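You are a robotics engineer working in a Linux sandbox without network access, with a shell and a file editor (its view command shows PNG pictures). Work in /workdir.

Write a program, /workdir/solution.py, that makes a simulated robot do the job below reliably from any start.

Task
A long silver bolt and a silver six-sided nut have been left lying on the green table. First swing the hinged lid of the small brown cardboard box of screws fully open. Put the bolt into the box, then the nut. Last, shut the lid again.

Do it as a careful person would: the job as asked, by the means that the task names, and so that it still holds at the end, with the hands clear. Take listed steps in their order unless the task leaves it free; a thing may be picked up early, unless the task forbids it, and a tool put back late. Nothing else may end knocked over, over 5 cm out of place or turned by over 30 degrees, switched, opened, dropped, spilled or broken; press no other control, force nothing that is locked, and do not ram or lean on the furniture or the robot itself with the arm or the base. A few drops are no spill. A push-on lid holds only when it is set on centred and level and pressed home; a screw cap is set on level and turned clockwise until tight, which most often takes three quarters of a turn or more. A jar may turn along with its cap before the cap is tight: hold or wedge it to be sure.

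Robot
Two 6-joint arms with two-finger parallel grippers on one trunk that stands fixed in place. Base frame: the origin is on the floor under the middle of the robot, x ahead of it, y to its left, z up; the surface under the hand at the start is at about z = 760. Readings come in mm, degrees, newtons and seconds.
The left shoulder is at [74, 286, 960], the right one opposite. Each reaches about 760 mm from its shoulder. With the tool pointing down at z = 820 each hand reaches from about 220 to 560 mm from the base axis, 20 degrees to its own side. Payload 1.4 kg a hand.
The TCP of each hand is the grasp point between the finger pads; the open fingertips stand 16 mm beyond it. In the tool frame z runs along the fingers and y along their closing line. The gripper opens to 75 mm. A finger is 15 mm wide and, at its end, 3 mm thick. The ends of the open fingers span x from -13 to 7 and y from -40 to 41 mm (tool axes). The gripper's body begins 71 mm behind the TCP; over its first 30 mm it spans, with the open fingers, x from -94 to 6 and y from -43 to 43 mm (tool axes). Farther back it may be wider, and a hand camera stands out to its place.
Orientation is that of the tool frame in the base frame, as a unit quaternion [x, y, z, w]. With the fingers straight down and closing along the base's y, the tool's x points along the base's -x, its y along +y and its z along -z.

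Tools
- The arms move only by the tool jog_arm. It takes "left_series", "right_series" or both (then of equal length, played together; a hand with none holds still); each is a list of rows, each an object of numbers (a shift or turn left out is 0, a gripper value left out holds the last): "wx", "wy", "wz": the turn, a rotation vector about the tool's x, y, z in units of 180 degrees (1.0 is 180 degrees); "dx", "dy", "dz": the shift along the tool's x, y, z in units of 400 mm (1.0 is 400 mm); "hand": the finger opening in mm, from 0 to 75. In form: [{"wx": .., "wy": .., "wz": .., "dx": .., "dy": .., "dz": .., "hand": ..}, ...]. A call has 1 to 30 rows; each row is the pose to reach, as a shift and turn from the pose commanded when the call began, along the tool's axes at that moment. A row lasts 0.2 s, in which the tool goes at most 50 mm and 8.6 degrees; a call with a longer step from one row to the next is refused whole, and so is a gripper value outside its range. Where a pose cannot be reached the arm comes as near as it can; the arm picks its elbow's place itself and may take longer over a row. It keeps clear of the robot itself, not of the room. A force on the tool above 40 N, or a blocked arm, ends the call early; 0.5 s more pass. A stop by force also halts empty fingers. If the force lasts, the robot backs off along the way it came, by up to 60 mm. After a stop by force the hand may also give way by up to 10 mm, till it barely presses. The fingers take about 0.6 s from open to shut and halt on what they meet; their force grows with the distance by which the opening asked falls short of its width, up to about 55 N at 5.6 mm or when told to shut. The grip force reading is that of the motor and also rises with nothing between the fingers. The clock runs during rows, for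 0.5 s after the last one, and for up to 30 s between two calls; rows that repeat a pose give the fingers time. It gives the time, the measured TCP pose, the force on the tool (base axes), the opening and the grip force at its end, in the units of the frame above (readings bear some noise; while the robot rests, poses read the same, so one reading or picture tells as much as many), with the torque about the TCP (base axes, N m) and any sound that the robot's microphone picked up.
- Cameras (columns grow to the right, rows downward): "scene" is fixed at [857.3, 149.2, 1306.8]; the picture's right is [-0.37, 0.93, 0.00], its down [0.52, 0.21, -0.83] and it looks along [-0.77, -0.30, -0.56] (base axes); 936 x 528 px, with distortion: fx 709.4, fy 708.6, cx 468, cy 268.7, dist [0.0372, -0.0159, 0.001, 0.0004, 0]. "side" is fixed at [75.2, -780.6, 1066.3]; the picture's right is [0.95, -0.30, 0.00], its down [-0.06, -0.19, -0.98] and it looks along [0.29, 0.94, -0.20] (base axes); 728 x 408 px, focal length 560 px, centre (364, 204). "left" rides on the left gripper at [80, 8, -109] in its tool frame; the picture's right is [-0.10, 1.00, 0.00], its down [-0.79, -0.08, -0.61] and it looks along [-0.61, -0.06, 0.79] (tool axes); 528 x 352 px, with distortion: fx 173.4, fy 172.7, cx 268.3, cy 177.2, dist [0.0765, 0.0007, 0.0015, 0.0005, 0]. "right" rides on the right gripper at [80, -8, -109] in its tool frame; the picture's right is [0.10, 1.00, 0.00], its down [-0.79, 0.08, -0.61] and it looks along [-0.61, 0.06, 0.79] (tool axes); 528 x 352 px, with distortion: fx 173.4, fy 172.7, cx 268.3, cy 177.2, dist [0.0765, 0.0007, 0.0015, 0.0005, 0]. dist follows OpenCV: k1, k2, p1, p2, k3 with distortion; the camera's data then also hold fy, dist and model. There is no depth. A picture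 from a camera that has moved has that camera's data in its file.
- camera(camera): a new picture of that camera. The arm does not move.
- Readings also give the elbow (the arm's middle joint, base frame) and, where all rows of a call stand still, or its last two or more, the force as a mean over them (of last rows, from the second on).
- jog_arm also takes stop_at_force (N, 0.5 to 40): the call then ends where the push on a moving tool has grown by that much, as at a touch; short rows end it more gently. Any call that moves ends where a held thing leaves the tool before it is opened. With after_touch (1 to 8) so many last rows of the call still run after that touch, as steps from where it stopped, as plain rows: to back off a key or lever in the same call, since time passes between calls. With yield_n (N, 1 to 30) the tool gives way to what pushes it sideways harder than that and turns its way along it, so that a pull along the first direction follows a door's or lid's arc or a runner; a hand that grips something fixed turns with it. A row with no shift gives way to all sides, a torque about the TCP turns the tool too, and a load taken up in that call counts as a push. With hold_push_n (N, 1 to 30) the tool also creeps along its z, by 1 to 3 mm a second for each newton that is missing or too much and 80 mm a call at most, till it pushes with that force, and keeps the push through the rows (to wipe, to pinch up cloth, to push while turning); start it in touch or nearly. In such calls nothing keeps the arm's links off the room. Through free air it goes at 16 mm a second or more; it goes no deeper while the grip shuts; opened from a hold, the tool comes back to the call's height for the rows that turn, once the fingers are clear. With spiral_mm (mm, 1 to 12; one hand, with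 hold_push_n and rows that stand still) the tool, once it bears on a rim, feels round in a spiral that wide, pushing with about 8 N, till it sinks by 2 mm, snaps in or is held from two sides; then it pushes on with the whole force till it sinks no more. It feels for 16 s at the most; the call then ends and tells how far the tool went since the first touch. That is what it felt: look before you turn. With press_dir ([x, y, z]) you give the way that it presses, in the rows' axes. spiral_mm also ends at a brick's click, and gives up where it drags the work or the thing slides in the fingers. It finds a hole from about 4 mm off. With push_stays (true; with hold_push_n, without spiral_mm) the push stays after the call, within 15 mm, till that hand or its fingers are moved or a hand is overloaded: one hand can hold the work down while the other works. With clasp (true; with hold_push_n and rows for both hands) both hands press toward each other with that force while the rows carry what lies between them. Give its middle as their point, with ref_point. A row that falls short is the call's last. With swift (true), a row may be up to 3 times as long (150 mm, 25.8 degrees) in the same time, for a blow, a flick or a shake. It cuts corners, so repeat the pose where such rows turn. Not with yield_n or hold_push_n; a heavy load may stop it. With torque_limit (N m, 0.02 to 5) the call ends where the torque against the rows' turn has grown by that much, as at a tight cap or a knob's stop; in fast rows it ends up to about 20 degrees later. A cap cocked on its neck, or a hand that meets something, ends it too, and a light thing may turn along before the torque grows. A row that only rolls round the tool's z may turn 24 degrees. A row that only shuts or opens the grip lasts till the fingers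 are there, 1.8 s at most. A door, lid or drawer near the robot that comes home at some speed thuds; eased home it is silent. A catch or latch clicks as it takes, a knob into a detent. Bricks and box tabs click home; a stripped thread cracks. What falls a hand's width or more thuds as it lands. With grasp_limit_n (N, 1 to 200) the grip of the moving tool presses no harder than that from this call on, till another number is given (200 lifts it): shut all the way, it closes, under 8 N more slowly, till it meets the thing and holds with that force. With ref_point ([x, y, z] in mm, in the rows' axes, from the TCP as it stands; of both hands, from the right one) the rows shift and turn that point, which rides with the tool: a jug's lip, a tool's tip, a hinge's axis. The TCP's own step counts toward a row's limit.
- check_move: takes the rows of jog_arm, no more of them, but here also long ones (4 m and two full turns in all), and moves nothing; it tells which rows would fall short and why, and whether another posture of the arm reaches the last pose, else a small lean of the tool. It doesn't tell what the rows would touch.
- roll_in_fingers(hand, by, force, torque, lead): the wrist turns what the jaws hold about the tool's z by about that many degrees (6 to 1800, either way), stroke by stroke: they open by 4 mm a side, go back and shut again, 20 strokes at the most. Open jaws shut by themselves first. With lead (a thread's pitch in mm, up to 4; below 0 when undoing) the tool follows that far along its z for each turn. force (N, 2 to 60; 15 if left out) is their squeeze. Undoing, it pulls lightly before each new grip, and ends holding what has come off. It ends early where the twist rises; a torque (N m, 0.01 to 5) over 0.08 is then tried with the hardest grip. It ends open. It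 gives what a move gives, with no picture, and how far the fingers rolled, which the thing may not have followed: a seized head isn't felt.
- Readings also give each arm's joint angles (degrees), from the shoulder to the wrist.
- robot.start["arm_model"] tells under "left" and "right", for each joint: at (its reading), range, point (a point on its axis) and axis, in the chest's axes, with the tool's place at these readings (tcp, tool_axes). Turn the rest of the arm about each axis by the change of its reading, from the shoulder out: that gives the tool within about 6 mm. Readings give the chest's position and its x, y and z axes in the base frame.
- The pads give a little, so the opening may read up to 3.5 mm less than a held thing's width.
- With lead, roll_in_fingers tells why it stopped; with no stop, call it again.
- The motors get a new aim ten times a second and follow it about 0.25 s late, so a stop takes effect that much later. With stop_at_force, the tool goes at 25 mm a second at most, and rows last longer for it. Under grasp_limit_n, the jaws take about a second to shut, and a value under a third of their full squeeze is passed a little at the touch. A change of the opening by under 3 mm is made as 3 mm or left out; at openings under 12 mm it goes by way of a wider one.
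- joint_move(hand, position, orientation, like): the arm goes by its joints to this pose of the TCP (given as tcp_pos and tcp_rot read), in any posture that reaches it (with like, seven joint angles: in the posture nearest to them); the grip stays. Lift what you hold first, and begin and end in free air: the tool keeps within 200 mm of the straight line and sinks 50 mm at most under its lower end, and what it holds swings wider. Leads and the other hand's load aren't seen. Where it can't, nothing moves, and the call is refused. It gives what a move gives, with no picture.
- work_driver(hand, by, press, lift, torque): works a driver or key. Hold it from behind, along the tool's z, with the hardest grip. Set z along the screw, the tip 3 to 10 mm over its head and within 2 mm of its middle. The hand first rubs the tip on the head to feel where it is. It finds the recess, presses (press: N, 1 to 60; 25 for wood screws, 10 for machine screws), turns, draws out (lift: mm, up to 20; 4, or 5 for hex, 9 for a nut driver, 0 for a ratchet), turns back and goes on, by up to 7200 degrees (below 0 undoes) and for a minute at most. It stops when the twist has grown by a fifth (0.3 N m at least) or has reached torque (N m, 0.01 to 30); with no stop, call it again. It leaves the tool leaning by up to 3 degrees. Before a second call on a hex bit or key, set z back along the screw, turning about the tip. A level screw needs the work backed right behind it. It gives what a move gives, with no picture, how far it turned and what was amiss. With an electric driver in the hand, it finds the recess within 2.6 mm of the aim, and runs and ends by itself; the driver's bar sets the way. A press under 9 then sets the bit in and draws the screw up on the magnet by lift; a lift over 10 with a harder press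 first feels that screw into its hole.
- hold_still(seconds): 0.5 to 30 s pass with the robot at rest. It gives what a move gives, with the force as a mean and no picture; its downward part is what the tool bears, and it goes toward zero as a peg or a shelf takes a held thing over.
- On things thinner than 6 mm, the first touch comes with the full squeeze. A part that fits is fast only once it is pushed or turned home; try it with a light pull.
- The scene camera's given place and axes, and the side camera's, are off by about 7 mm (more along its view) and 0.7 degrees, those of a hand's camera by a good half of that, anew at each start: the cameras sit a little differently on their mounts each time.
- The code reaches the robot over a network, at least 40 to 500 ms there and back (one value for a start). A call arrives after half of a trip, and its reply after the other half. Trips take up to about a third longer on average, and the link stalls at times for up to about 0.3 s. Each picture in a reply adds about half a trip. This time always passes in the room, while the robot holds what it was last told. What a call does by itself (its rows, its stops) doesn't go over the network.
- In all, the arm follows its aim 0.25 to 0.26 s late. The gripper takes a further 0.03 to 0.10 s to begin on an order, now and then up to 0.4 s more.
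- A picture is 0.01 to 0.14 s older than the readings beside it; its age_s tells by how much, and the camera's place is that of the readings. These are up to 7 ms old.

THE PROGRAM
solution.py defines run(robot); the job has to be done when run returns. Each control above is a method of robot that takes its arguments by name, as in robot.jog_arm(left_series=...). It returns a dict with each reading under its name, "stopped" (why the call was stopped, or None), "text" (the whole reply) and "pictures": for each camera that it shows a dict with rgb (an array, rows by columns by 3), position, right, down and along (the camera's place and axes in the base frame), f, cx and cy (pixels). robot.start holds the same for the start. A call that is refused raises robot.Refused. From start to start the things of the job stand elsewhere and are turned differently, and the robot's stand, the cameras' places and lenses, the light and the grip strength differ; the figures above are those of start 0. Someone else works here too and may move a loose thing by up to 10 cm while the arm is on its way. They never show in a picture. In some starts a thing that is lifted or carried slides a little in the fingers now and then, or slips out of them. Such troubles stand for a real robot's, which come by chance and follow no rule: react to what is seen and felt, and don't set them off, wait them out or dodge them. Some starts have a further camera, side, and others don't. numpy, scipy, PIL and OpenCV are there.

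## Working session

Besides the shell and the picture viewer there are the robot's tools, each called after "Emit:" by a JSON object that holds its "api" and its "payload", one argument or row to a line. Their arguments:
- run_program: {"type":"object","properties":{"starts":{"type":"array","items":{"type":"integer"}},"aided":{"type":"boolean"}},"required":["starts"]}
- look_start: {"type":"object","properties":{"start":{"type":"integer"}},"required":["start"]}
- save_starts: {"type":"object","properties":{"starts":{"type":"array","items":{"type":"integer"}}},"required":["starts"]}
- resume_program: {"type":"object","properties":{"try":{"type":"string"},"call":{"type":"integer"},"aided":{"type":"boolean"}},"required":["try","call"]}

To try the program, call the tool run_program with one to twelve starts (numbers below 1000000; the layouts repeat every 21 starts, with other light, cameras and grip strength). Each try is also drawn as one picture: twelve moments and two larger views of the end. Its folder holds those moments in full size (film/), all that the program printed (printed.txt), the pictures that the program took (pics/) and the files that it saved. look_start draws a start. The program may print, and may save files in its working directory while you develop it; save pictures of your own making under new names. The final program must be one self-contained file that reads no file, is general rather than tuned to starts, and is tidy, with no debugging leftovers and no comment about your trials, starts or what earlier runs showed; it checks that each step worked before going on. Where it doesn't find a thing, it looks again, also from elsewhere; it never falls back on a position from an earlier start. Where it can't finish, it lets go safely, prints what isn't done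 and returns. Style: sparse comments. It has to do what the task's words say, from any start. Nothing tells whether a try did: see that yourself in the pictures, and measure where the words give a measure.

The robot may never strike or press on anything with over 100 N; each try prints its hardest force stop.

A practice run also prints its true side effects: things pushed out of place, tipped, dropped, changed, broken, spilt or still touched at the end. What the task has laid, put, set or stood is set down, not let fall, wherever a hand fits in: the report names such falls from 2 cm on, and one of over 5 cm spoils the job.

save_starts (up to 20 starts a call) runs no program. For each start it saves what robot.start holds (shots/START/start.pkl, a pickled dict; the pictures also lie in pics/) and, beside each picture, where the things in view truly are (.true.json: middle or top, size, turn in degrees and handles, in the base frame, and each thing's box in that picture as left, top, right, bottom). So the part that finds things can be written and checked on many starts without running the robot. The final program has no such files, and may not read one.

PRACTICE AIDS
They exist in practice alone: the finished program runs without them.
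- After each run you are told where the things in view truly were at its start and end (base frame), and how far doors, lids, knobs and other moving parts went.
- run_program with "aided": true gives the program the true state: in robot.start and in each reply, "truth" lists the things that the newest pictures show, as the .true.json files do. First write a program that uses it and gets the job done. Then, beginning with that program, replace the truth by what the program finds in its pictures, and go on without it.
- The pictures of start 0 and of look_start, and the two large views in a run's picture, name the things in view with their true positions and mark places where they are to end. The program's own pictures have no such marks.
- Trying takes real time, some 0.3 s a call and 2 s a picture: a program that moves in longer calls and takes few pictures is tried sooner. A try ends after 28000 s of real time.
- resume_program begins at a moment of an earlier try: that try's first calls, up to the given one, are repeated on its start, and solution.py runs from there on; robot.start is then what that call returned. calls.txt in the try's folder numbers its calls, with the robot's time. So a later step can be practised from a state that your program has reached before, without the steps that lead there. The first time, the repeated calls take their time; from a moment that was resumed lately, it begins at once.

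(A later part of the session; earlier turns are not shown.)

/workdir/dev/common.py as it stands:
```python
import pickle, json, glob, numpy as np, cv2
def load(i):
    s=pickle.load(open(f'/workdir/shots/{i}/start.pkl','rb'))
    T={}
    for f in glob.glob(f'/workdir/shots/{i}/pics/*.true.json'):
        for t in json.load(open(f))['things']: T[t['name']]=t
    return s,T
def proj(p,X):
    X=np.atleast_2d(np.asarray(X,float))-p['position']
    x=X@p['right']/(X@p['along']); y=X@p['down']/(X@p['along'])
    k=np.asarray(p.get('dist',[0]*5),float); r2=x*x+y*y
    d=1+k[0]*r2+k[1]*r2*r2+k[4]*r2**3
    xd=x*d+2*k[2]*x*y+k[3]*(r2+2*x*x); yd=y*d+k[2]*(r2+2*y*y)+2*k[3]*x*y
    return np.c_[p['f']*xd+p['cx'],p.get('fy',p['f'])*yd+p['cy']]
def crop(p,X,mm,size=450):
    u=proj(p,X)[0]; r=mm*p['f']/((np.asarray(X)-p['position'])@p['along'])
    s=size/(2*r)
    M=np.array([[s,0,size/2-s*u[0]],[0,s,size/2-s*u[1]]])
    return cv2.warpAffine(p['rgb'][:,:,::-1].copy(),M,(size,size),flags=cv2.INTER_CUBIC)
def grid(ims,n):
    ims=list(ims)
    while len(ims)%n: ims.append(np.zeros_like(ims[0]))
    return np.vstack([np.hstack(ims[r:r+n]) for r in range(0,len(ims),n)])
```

View /workdir/dev/a0.png

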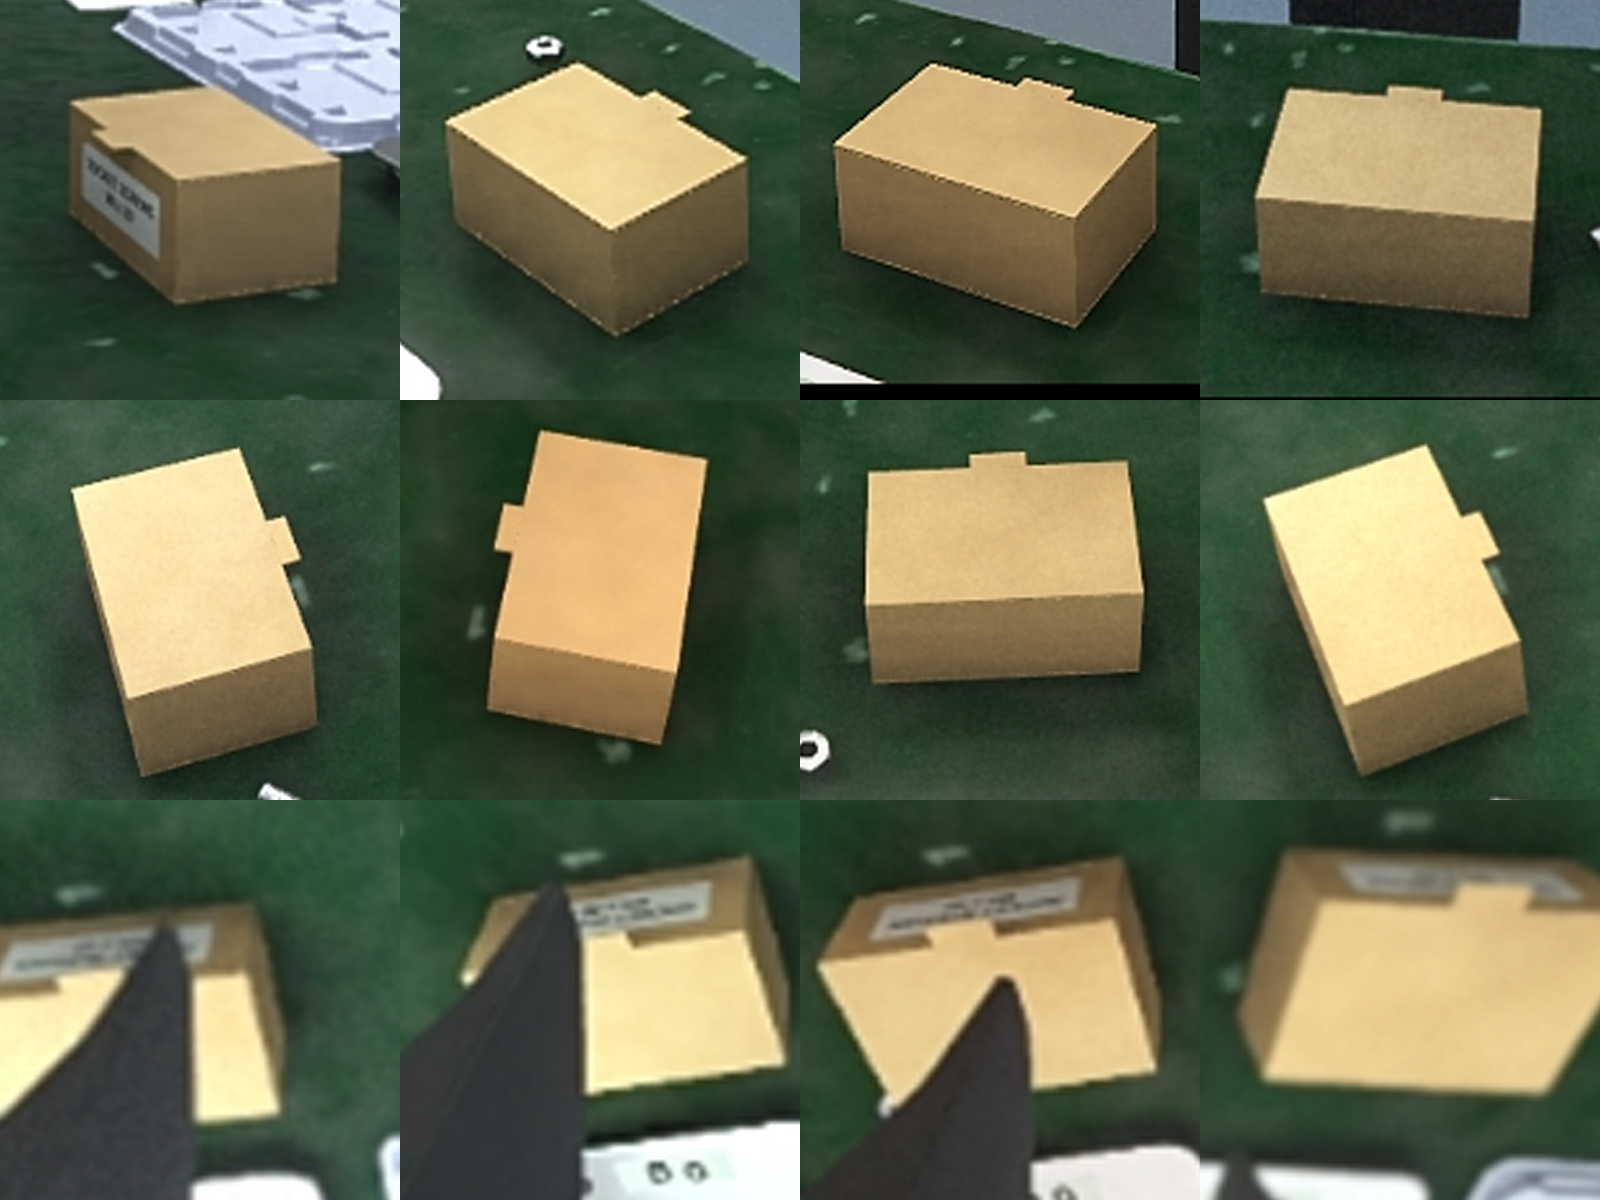

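View /workdir/dev/a1.png

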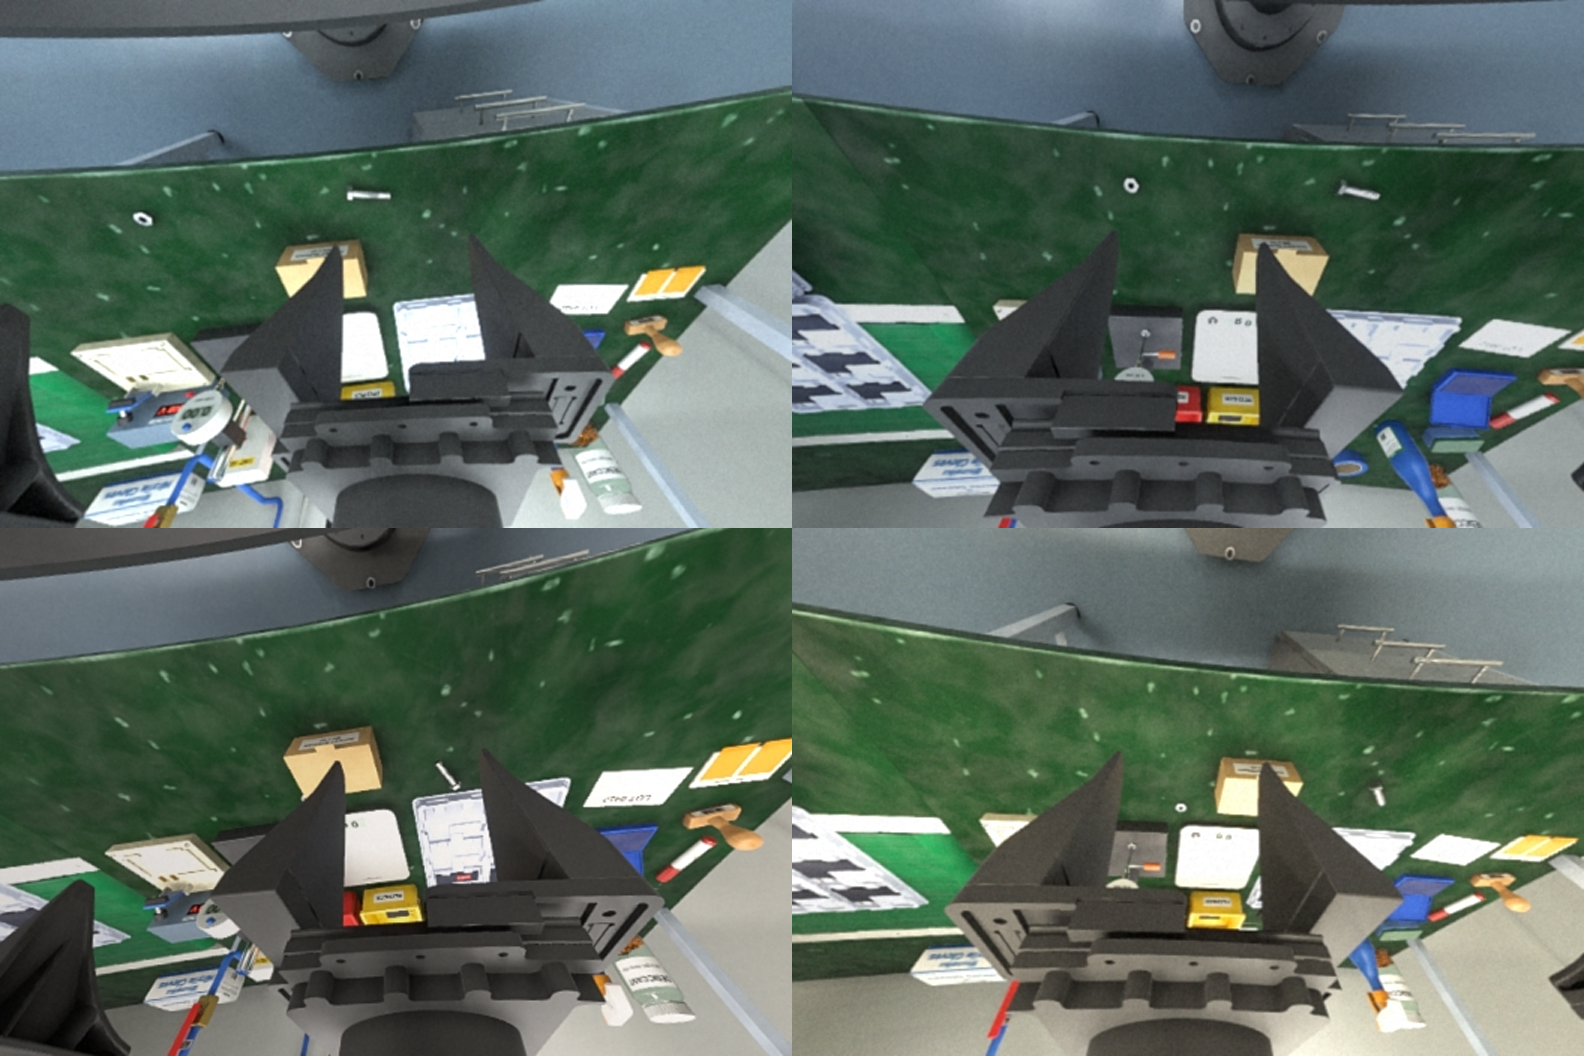

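View /workdir/dev/a2.png

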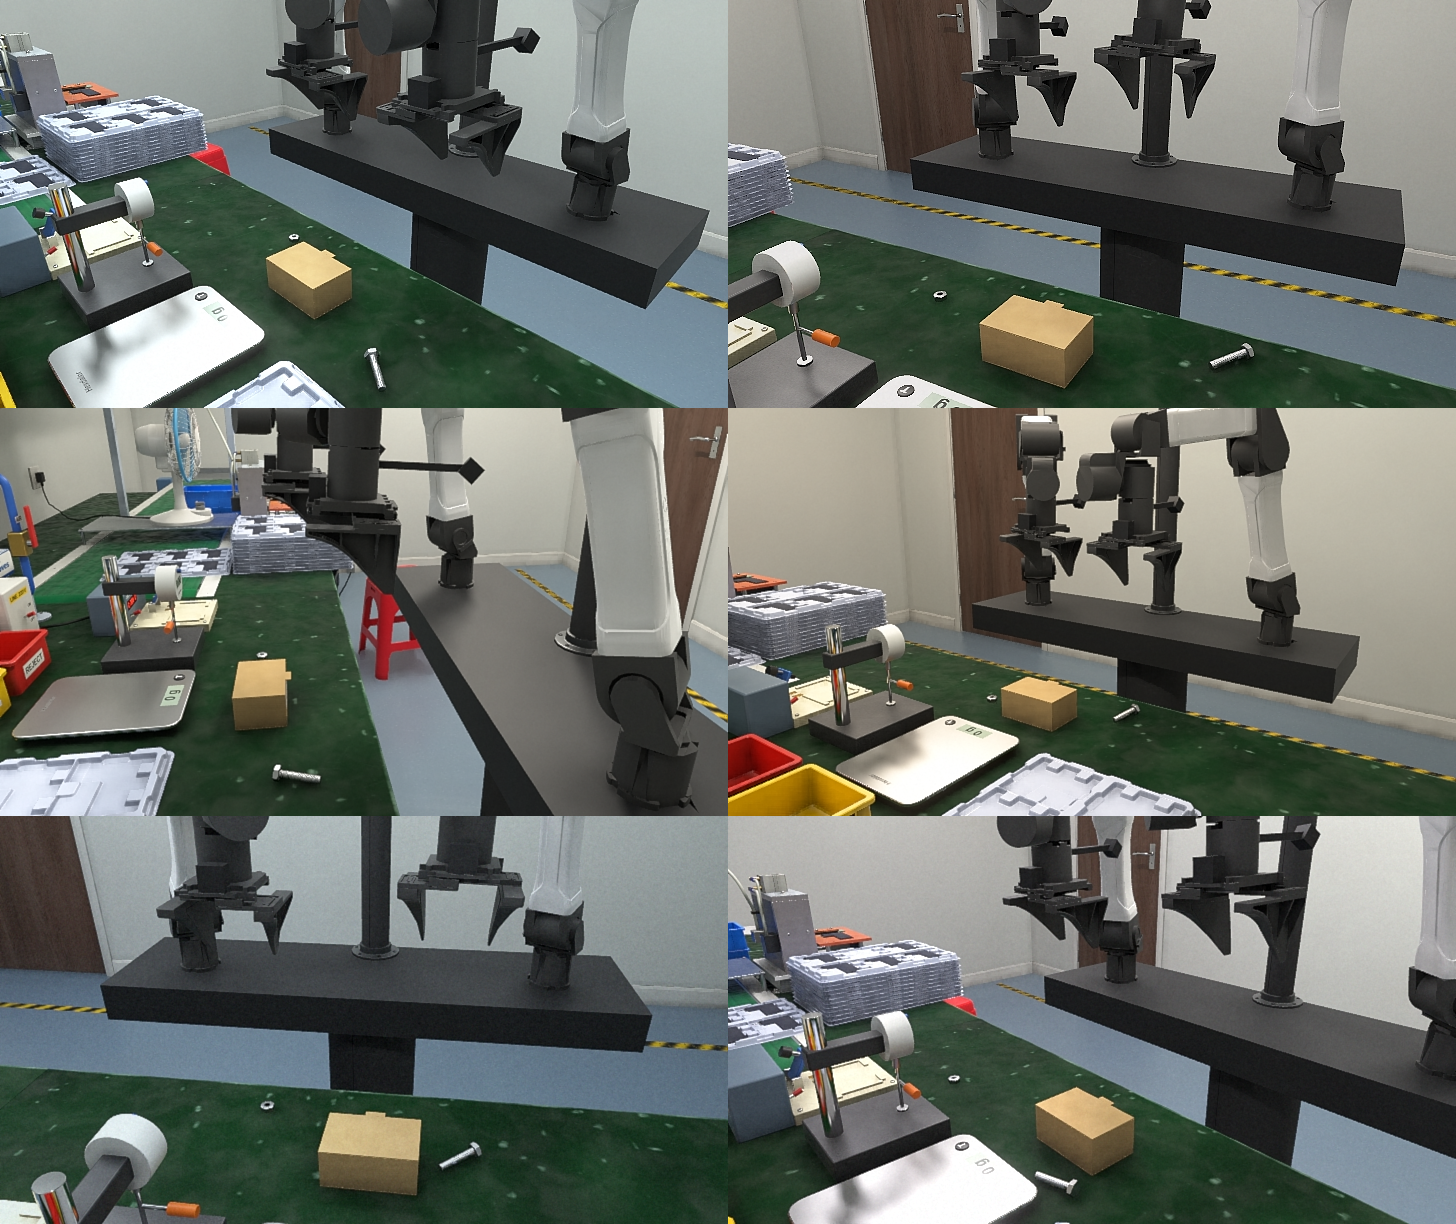

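```bash
cd /workdir/dev; cat > lib0.py <<'E'
import numpy as np, cv2, pickle, time
from scipy.spatial.transform import Rotation as Rot
np.set_printoptions(precision=1, suppress=True, linewidth=200)
DOWN=np.diag([-1.,1,-1])
def rot(axis,deg): return Rot.from_euler(axis,deg,degrees=True).as_matrix()
def aim(yaw=0,pitch=0,roll=0): return rot('z',yaw)@rot('y',-pitch)@rot('x',roll)@DOWN
LOG=[]
class Arm:
    def __init__(s,robot,side):
        s.robot,s.side=robot,side
        s.read(robot.start); s.cp,s.cR=s.p.copy(),s.R.copy(); s.hand=75.
    def read(s,r):
        s.r=r
        s.p=np.array(r[s.side+'_tcp_pos']); s.R=Rot.from_quat(r[s.side+'_tcp_rot']).as_matrix()
        s.f=np.array(r[s.side+'_contact_force']); s.w=r[s.side+'_grip_width']; s.q=np.array(r[s.side+'_joint angles'])
    def go(s,p=None,R=None,hand=None,step=30,turn=7,hold=0,say=True,**kw):
        p=s.cp if p is None else np.array(p,float); R=s.cR if R is None else R
        if hand is not None: s.hand=hand
        d=s.cR.T@(p-s.cp); w=Rot.from_matrix(s.cR.T@R).as_rotvec(degrees=True)
        n=int(max(1,np.ceil(np.linalg.norm(d)/step),np.ceil(np.linalg.norm(w)/turn)))
        rows=[]
        for i in list(range(1,n+1))+[n]*hold:
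            a=d*i/n/400; b=w*i/n/180
            rows.append(dict(dx=a[0],dy=a[1],dz=a[2],wx=b[0],wy=b[1],wz=b[2],hand=s.hand))
        r=s.robot.jog_arm(**{s.side+'_series':[{k:float(v) for k,v in x.items()} for x in rows]},**kw)
        s.read(r); s.cp,s.cR=p.copy(),R.copy()
        if say: print(s.side[0],'t',r['t'],'cmd',p,'err',s.p-p,'rot',Rot.from_matrix(s.R@R.T).as_rotvec(degrees=True),'f',s.f,'w',s.w,'q',s.q,r['stopped'] or '')
        return r
def shot(robot,cam,tag=''):
    r=robot.camera(camera=cam); LOG.append((tag,cam,r)); return r
def dump(): pickle.dump(LOG,open('log.pkl','wb'))
def truth(r,name):
    for t in r.get('truth',[]):
        if t['name']==name: return t
E
cat > e1.py <<'E'
def run(robot):
    L=Arm(robot,'left'); R=Arm(robot,'right')
    print(robot.start.keys())
    r=R.go([300,-300,1000],aim(0)); print(r['text'],r.keys(),r['pictures'].keys())
    r=L.go([350,-20,900],aim(0)); r=shot(robot,'left'); print(r['text'],r.keys(), r.get('truth'))
    for d in [(0,0,-2),(0,0,-2),(0,0,-2),(0,0,2),(0,0,2),(0,0,2),(0,0,2),(0,0,2),(2,0,0),(2,0,0),(2,0,0),(2,0,0),(-2,0,0),(-2,0,0),(-2,0,0),(-2,0,0),(-2,0,0),(0,2,0),(0,2,0),(0,2,0),(0,2,0),(0,-2,0),(0,-2,0),(0,-2,0),(0,-2,0),(0,-2,0)]:
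        L.go(L.cp+d)
    L.go([350,-50,860],aim(0,20),hand=0,hold=3); shot(robot,'left'); shot(robot,'side')
    L.go([350,-50,830],aim(0,45)); shot(robot,'left'); shot(robot,'side')
    L.go([350,-50,830],aim(0,60)); shot(robot,'left'); shot(robot,'side')
    L.go([350,-50,830],aim(-30,60)); shot(robot,'left'); shot(robot,'side')
    L.go([350,-50,900],aim(0,0))
    R.go([380,-170,870],aim(90,0),hand=75); shot(robot,'right')
    L.go([350,-50,900],aim(-90,0)); shot(robot,'right')
    dump()
E
cat lib0.py e1.py > ../solution.py
```

```text
(no output)
```

Emit:
{"api": "run_program", "payload": {
  "starts": [0],
  "aided": true
}}

```text
start 0: the program ran to its end; ended at 48 s after 46 calls; force stops 0; side effects: none; picture: runs/003_start0/film.png
truly, at the start (base frame, mm): screw box lid middle [429.0, -50.0, 811.0], turned to -0.0 degrees (shut 0.0, open 115.0); spare bolt middle [322.0, 33.0, 769.0], turned 78.0 degrees; spare nut middle [328.0, -259.0, 764.0], turned -26.0 degrees; box of screws middle [430.0, -50.0, 785.0], turned -90.0 degrees; gauge zero key middle [569.0, -250.0, 921.0], slid to -0.0 (shut 0.0, open 2.0); orange gauge lifter middle [588.0, -225.0, 828.0], slid to -0.0 (shut 0.0, open 20.0); small steel-top scale tare button middle [564.0, -130.0, 779.0], slid to -0.0 (shut 0.0, open 2.0); thickness gauge middle [625.0, -250.0, 855.0], turned -90.0 degrees; small steel-top scale middle [650.0, -75.0, 769.0], turned -90.0 degrees
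truly, at the end (base frame, mm): screw box lid middle [429.0, -50.0, 811.0], turned to -0.0 degrees (shut 0.0, open 115.0); spare bolt middle [322.0, 33.0, 769.0], turned 78.0 degrees; box of screws top [430.0, -50.0, 761.0], turned -90.0 degrees; spare nut middle [328.0, -259.0, 764.0], turned -26.0 degrees; box of screws middle [430.0, -50.0, 785.0], turned -90.0 degrees; gauge zero key middle [569.0, -250.0, 921.0], slid to -0.0 (shut 0.0, open 2.0); small steel-top scale tare button middle [564.0, -130.0, 779.0], slid to -0.0 (shut 0.0, open 2.0); orange gauge lifter middle [588.0, -225.0, 828.0], slid to -0.0 (shut 0.0, open 20.0); thickness gauge middle [625.0, -250.0, 855.0], turned -90.0 degrees; small steel-top scale middle [650.0, -75.0, 769.0], turned -90.0 degrees; tester power switch middle [687.0, -378.0, 801.0], turned to 22.0 degrees (shut -22.0, open 22.0); blue tester clamp middle [664.0, -461.0, 816.0], turned to 61.9 degrees (shut 0.0, open 62.0); cell tray middle [705.0, 175.0, 766.0], turned -90.0 degrees
truly, parts that move: screw box lid turns from 0 (shut) to 115 (open) degrees: -0 at the start, -0 to -0 on the way, -0 at the end; gauge zero key slides from 0 (shut) to 2 (open) mm: -0 at the start, -0 to -0 on the way, -0 at the end; orange gauge lifter slides from 0 (shut) to 20 (open) mm: -0 at the start, -0 to -0 on the way, -0 at the end; small steel-top scale tare button slides from 0 (shut) to 2 (open) mm: -0 at the start, -0 to -0 on the way, -0 at the end; blue tester clamp turns from 0 (shut) to 62 (open) degrees: 61.9 at the start, 61.9 to 61.9 on the way, 61.9 at the end; tester power switch turns from -22 (shut) to 22 (open) degrees: 22 at the start, 22 to 22 on the way, 22 at the end
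 43.4] 
l t 20.3 cmd [350. -20. 904.] err [ 0.2  2.1 -5.6] rot [ 0.9  0.7 -0.1] f [ 4.6 -5.2  0.7] w 75.0 q [43.6 47.3  0.  56.7 77.1 90.1 43.5] 
l t 21.3 cmd [348. -20. 904.] err [ 1.2  1.3 -5.7] rot [ 0.8  0.6 -0.1] f [ 6.6 -6.1  0.6] w 75.0 q [43.8 47.   0.  57.1 76.8 90.1 43.7] 
l t 22.3 cmd [348. -18. 904.] err [ 1.   0.8 -5.8] rot [ 0.8  0.6 -0.1] f [ 7.7 -8.   0.9] w 75.0 q [43.7 46.6  0.  57.9 76.5 90.1 43.6] 
l t 23.3 cmd [348. -16. 904.] err [ 0.1  0.2 -6.1] rot [0.8 0.6 0. ] f [ 6.5 -5.4  0.4] w 75.0 q [43.6 46.1  0.  58.9 76.1 90.1 43.6] 
l t 24.3 cmd [348. -14. 904.] err [-0.4  0.3 -5.5] rot [0.9 0.7 0. ] f [ 5.4 -5.   1.2] w 75.0 q [43.5 45.7  0.  59.4 76.  90.2 43.5] 
l t 25.3 cmd [348. -12. 904.] err [-1.5 -0.7 -5.3] rot [0.8 0.7 0. ] f [ 4.1 -5.1  0.4] w 75.0 q [43.4 45.3  0.  60.2 75.6 90.2 43.5] 
l t 26.3 cmd [348. -14. 904.] err [-2.   1.5 -5.2] rot [0.9 0.8 0. ] f [-1.2  1.9 -1.8] w 75.0 q [43.5 45.3  0.  60.2 75.7 90.2 43.5] 
l t 27.2 cmd [348. -16. 904.] err [-0.3  1.7 -3.2] rot [0.5 0.5 0. ] f [-1.3  2.  -2.4] w 75.0 q [43.5 45.3  0.  59.6 75.8 90.1 43.5] 
l t 28.2 cmd [348. -18. 904.] err [ 0.   1.9 -0.5] rot [ 0.3  0.1 -0.2] f [-2.2  3.4 -0.9] w 75.0 q [43.7 45.3  0.  59.  76.1 90.1 43.5] 
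l t 29.2 cmd [348. -20. 904.] err [0.8 2.  2.4] rot [ 0.  -0.2 -0.1] f [-4.2  4.7 -1.1] w 75.0 q [43.8 45.3  0.  58.3 76.3 90.1 43.6] 
l t 30.2 cmd [348. -22. 904.] err [1.4 2.  3.1] rot [-0.1 -0.3 -0.1] f [-5.1  5.4 -1.2] w 75.0 q [43.9 45.7  0.  57.4 76.7 90.1 43.8] 
l t 32.2 cmd [350. -50. 860.] err [-1.1  0.1 -4.7] rot [0.3 1.  0.2] f [ 5.3 -4.1  0.4] w 0.0 q [ 51.8  39.4   0.   79.1  49.7 105.1  50.3] 
l t 34.8 cmd [350. -50. 830.] err [-0.3  0.6 -5.2] rot [0.5 0.8 0.1] f [ 2.3 -5.5 -0.8] w 0.0 q [ 59.7  33.1   0.  104.2  16.9 127.3  50.7] 
l t 37.1 cmd [350. -50. 830.] err [ 0.7 -0.4 -1.3] rot [-0.1  0.5  0.1] f [ 1.2 -4.3 -0.3] w 0.0 q [ 64.2  32.4   0.  114.4  -3.2 140.9  46.6] 
l t 39.7 cmd [350. -50. 830.] err [-0.8  0.4 -5.2] rot [0.7 0.4 0.2] f [ 1.9 -3.4 -2.5] w 0.0 q [ 57.6  26.7   0.  132.3 -35.1 113.8  14.7] 
l t 43.4 cmd [350. -50. 900.] err [-0.9  0.2  2.2] rot [-0.1 -0.7 -0.3] f [ 0.1 -0.6  0.7] w 0.0 q [46.6 52.5  0.  46.1 80.8 90.4 46.1] 
r t 45.8 cmd [ 380. -170.  870.] err [-34.5 -55.4  55.7] rot [  0.2   0.2 -38.6] f [-1.2 -1.3  0.5] w 75.0 q [ 19.1  14.1   0.  101.1  64.8  89.8 -32.3] 
l t 47.3 cmd [350. -50. 900.] err [-0.9  0.4  3.2] rot [-0.4 -0.4 89.5] f [-4.9  4.8 -1.5] w 0.0 q [46.6 53.   0.  45.1 81.5 90.4 46.1]
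```

```bash
cd /workdir; ls runs/003_start0 runs/003_start0/*/; head -c 6000 runs/003_start0/printed.txt; tail -8 runs/003_start0/calls.txt | cut -c1-300
```

```text
runs/003_start0:
calls.txt
film
film.png
log.pkl
pics
printed.txt
solution.py

runs/003_start0/film/:
00_0s.png
01_5s.png
02_10s.png
03_10s.png
04_15s.png
05_20s.png
06_26s.png
07_32s.png
08_37s.png
09_37s.png
10_43s.png
11_48s.png

runs/003_start0/pics/:
000_left.json
000_left.png
000_right.json
000_right.png
000_scene.json
000_scene.png
000_side.json
000_side.png
003_left.json
003_left.png
037_left.json
037_left.png
038_side.json
038_side.png
040_left.json
040_left.png
041_side.json
041_side.png
043_left.json
043_left.png
045_side.json
045_side.png
047_left.json
047_left.png
048_side.json
048_side.png
052_right.json
052_right.png
054_right.json
054_right.png
dict_keys(['stopped', 'text', 't', 'left_tcp_pos', 'left_tcp_rot', 'left_contact_force', 'left_ft_torque', 'left_grip_width', 'left_grip_force', 'left_joint angles', 'left_elbow', 'right_tcp_pos', 'right_tcp_rot', 'right_contact_force', 'right_ft_torque', 'right_grip_width', 'right_grip_force', 'right_joint angles', 'right_elbow', 'chest position', 'chest axes', 'truth', 'pictures', 'arm_model'])
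r t 1.7 cmd [ 300. -300. 1000.] err [-0.9  1.  -0.9] rot [-0.1  0.  -0.1] f [ 2.2 -0.4  1.9] w 75.0 q [ 0.2  2.5  0.  97.7 79.8 90.1  0.3] 
t: 1.7
left_tcp_pos: [266.9, 59.9, 1002.3]
left_tcp_rot: [0.002, 1.0, -0.001, 0.004]
left_contact_force: [-0.5, 1.0, -0.6]
left_ft_torque: [-0.05, 0.0, 0.03]
left_grip_width: 75.0
left_grip_force: 0.1
left_joint angles: [43.9, 16.6, 0.0, 80.4, 82.7, 90.2, 43.7]
left_elbow: [128.7, 234.1, 1213.0]
right_tcp_pos: [299.1, -299.0, 999.1]
right_tcp_rot: [0.001, 1.0, -0.001, 0.0]
right_contact_force: [2.2, -0.4, 1.9]
right_ft_torque: [-0.05, 0.05, 0.04]
right_grip_width: 75.0
right_grip_force: 0.1
right_joint angles: [0.2, 2.5, 0.0, 97.7, 79.8, 90.1, 0.3]
right_elbow: [91.0, -300.1, 1223.9]
right joints allow a turn about the tool's z of: [120.0, -120.0]
chest position: [0.1, -0.1, 959.9]
chest axes: [[1.0, 0.0, 0.0], [0.0, 1.0, 0.0], [0.0, 0.0, 1.0]] dict_keys(['stopped', 'text', 't', 'left_tcp_pos', 'left_tcp_rot', 'left_contact_force', 'left_ft_torque', 'left_grip_width', 'left_grip_force', 'left_joint angles', 'left_elbow', 'right_tcp_pos', 'right_tcp_rot', 'right_contact_force', 'right_ft_torque', 'right_grip_width', 'right_grip_force', 'right_joint angles', 'right_elbow', "right joints allow a turn about the tool's z of", 'chest position', 'chest axes', 'truth', 'pictures']) dict_keys([])
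l t 3.7 cmd [350. -20. 900.] err [0.5 0.3 3.7] rot [-0.1 -0.5  0. ] f [-8.4  7.5 -1.6] w 75.0 q [43.8 45.7  0.  58.1 75.8 90.2 43.8] 
taken dict_keys(['stopped', 'text', 'taken', 'truth', 'pictures']) [{'name': 'screw box lid', 'centre': [429.0, -50.0, 811.0], 'handles': [[390.0, -50.0, 811.0]], 'moves': 'turns', 'axis': [0.0, 1.0, 0.0], 'pivot': [466.0, -50.0, 810.0], 'now': -0.0, 'shut_open': [0.0, 115.0]}, {'name': 'spare bolt', 'centre': [322.0, 33.0, 769.0], 'size': [58.0, 20.0, 17.0], 'yaw': 78.0, 'tilt': 0, 'foot_top_z': [760.0, 777.0]}, {'name': 'spare nut', 'centre': [328.0, -259.0, 764.0], 'size': [19.0, 16.0, 8.0], 'yaw': -26.0, 'tilt': 0, 'foot_top_z': [760.0, 768.0]}, {'name': 'box of screws', 'centre': [430.0, -50.0, 785.0], 'size': [112.0, 72.0, 50.0], 'yaw': -90.0, 'tilt': 0, 'foot_top_z': [760.0, 810.0]}, {'name': 'small steel-top scale tare button', 'centre': [564.0, -130.0, 779.0], 'handles': [[564.0, -130.0, 781.0]], 'moves': 'slides', 'axis': [0.0, 0.0, -1.0], 'now': -0.0, 'shut_open': [0.0, 2.0]}, {'name': 'gauge zero key', 'centre': [569.0, -250.0, 921.0], 'handles': [[565.0, -250.0, 921.0]], 'moves': 'slides', 'axis': [1.0, 0.0, 0.0], 'now': -0.0, 'shut_open': [0.0, 2.0]}, {'name': 'orange gauge lifter', 'centre': [588.0, -225.0, 828.0], 'handles': [[588.0, -208.0, 835.0]], 'moves': 'slides', 'axis': [0.0, 0.0, 1.0], 'now': -0.0, 'shut_open': [0.0, 20.0]}, {'name': 'small steel-top scale', 'centre': [650.0, -75.0, 769.0], 'size': [170.0, 220.0, 18.0], 'yaw': -90.0, 'tilt': 0, 'foot_top_z': [760.0, 778.0]}, {'name': 'thickness gauge', 'centre': [625.0, -250.0, 855.0], 'size': [130.0, 150.0, 190.0], 'yaw': -90.0, 'tilt': 0, 'foot_top_z': [760.0, 950.0]}, {'name': 'cell tray', 'centre': [705.0, 175.0, 766.0], 'size': [264.0, 330.0, 12.0], 'yaw': -90.0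, 'tilt': 0, 'foot_top_z': [760.0, 772.0]}, {'name': 'blue tester clamp', 'centre': [664.0, -461.0, 816.0], 'handles': [[676.0, -461.0, 835.0]], 'moves': 'turns', 'axis': [0.0, 1.0, 0.0], 'pivot': [673.0, -461.0, 792.0], 'now': 61.9, 'shut_open': [0.0, 62.0]}, {'name': 'tester power switch', 'centre': [687.0, -378.0, 801.0], 'handles': [[685.0, -378.0, 802.0]], 'moves': 'turns', 'axis': [0.0, 1.0, 0.0], 'pivot': [699.0, -378.0, 796.0], 'now': 22.0, 'shut_open': [-22.0, 22.0]}]
l t 5.2 cmd [350. -20. 898.] err [0.7 0.  4. ] rot [-0.1 -0.3  0. ] f [-3.   2.8 -0.3] w 75.0 q [43.8 45.9  0.  58.1 75.7 90.2 43.8] 
l t 6.2 cmd [350. -20. 896.] err [ 0.7 -1.1  5.8] rot [-0.3 -0.5 -0.2] f [ 4.2 -3.6  2.8] w 75.0 q [43.9 45.9  0.  58.1 75.5 90.1 43.7] 
l t 7.2 cmd [350. -20. 894.] err [ 1.4 -0.9  5.7] rot [-0.3 -0.5  0. ] f [ 1.1 -1.   1.2] w 75.0 q [43.8 46.   0.  58.5 75.  90.2 43.7] 
l t 8.2 cmd [350. -20. 896.] err [ 0.7 -0.2  3.2] rot [-0.1 -0.3 -0.1] f [ 1.  -0.2  0.7] w 75.0 q [43.8 46.   0.  58.7 75.  90.2 43.7] 
l t 9.2 cmd [350. -20. 898.] err [0.6 0.3 1.2] rot [ 0.  -0.3  0. ] f [-2.   2.4 -0.8] w 75.0 q [43.8 45.9  0.  58.7 75.1 90.2 43.7] 
l t 10.2 cmd [350. -20. 900.] err [0.5 0.  1.4] rot [ 0.  -0.2 -0.1] f [-6.7  7.6 -1.4] w 75.0 q [43.8 46.   0.  58.1 75.7 90.2 43.7] 
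l t 11.2 cmd [350. -20. 902.] err [-0.6  0.4  0.3] rot [ 0.1 -0.1 -0.1] f [-3.5  3.9 -1.1] w 75.0 q [43.8 45.9  0.  58.  76.1 90.2 43.7] 
l t 12.3 cmd [350. -20. 904.] err [-0.3  0.2  0.8] rot [ 0.  -0.2 -0.1] f [-4.9  4.5 -0.8] w 75.0 q [43.8 45.9  0.  57.5 76.5 90.2 43.7] 
l t 13.3 cmd [352. -20. 904.] err [ 0.  -0.6  2.7] rot [-0.2 -0.3  0. ] f [-5.1  4.6 -1.2] w 75.0 q [43.7 46.2  0.  56.6 76.9 90.2 43.7] 
l t 14.2 cmd [354. -20. 904.] err [-0.7 -0.5  2.7] rot [-0.1 -0.3  0. ] f [-7.5  6.6 -2.6] w 75.0 q [43.6 46.6  0.  55.9 77.2 90.2 43.6] 
l t 15.2 cmd [356. -20. 904.] err [-1.1 -0.9  3.3] rot [-0.1 -0.3  0. ] f [-5.  4. -1.] w 75.0 q [43.5 47.   0.  54.9 77.7 90.2 43.5] 
l t 16.2 cmd [358. -20. 904.] err [-0.7 -0.4  3. ] rot [-0.1 -0.3  0. ] f [-5.5  4.4 -1.6] w 75.0 q [43.3 47.5  0.  54.1 78.1 90.2 43.3] 
l t 17.3 cmd [356. -20. 904.] err [ 0.4 -0.4  2.1] rot [ 0.  -0.2  0. ] f [ 3.1 -3.   2.1] w 75.0 q [43.3 47.5  0.  54.3 78.  90.2 43.3] 
l t 18.3 cmd [354. -20. 904.] err [1.  0.4 0.3] rot [ 0.3  0.1 -0.1] f [ 2.2 -3.7  1.8] w 75.0 q [43.4 47.6  0.  54.8 77.9 90.2 43.3] 
l t 19.3 cmd [352. -20. 904.] err [ 0.2  1.9 -3.9] rot [ 39 39.7 s jog_arm
40 40.0 s camera
41 40.4 s camera
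42 43.4 s jog_arm
43 45.8 s jog_arm
44 46.1 s camera
45 47.3 s jog_arm
46 47.6 s camera
```

View /workdir/runs/003_start0/film.png

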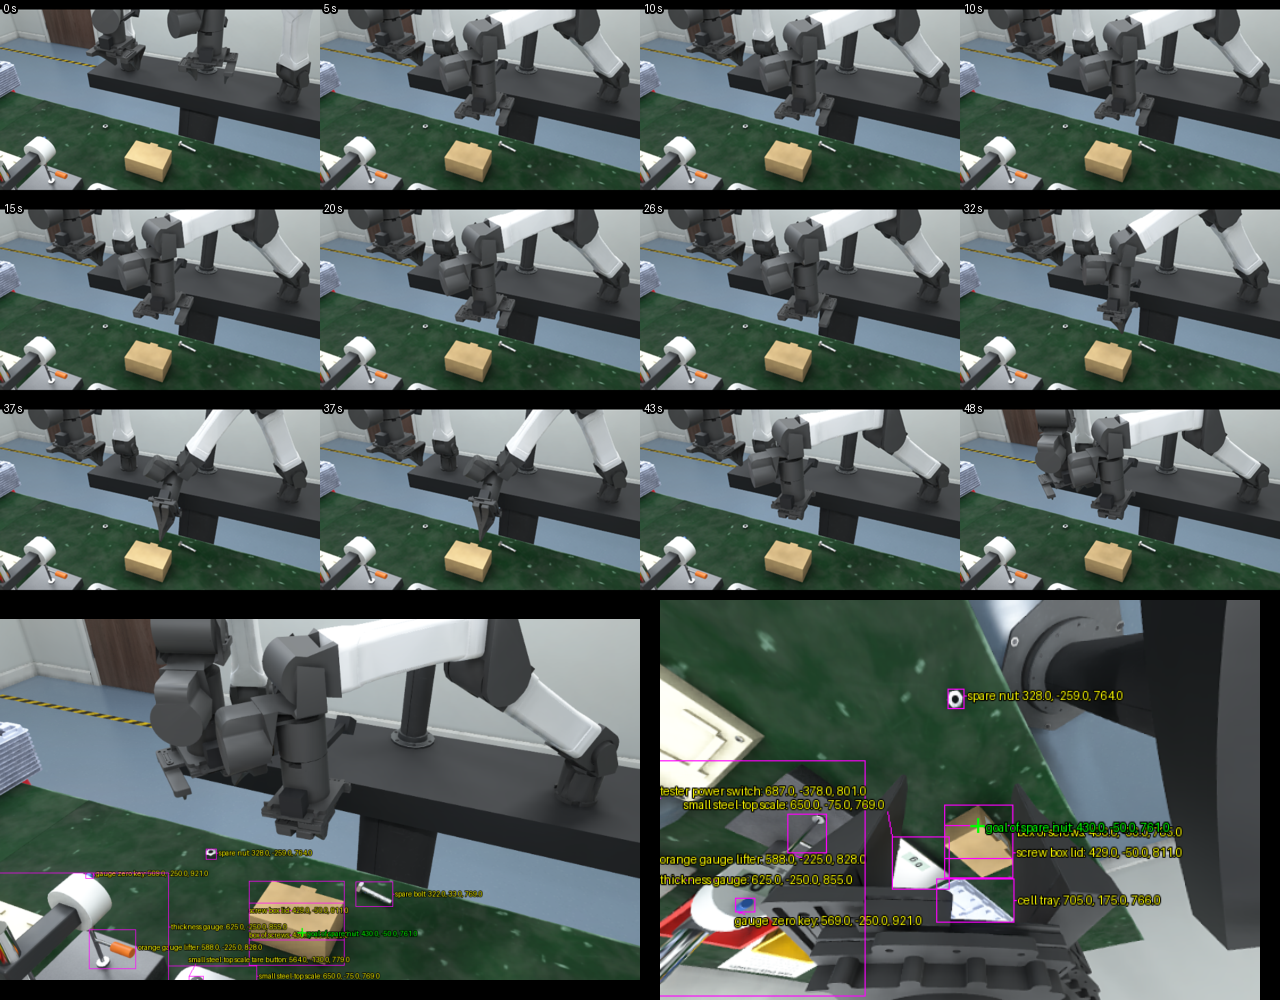

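```bash
cd /workdir/dev; python3 -c "
from common import *
LOG=pickle.load(open('../runs/003_start0/log.pkl','rb'))
ims=[cv2.resize(r['pictures'][c]['rgb'][:,:,::-1],(660,440),interpolation=cv2.INTER_CUBIC) for t,c,r in LOG if c=='left']
ims+=[crop(r['pictures'][c],[330,-50,860],130,660)[110:550] for t,c,r in LOG if c=='side']
cv2.imwrite('a0.png',grid(ims,3))
print(LOG[0][2]['text'],LOG[0][2]['taken'])
"
```

```text
taken 
```

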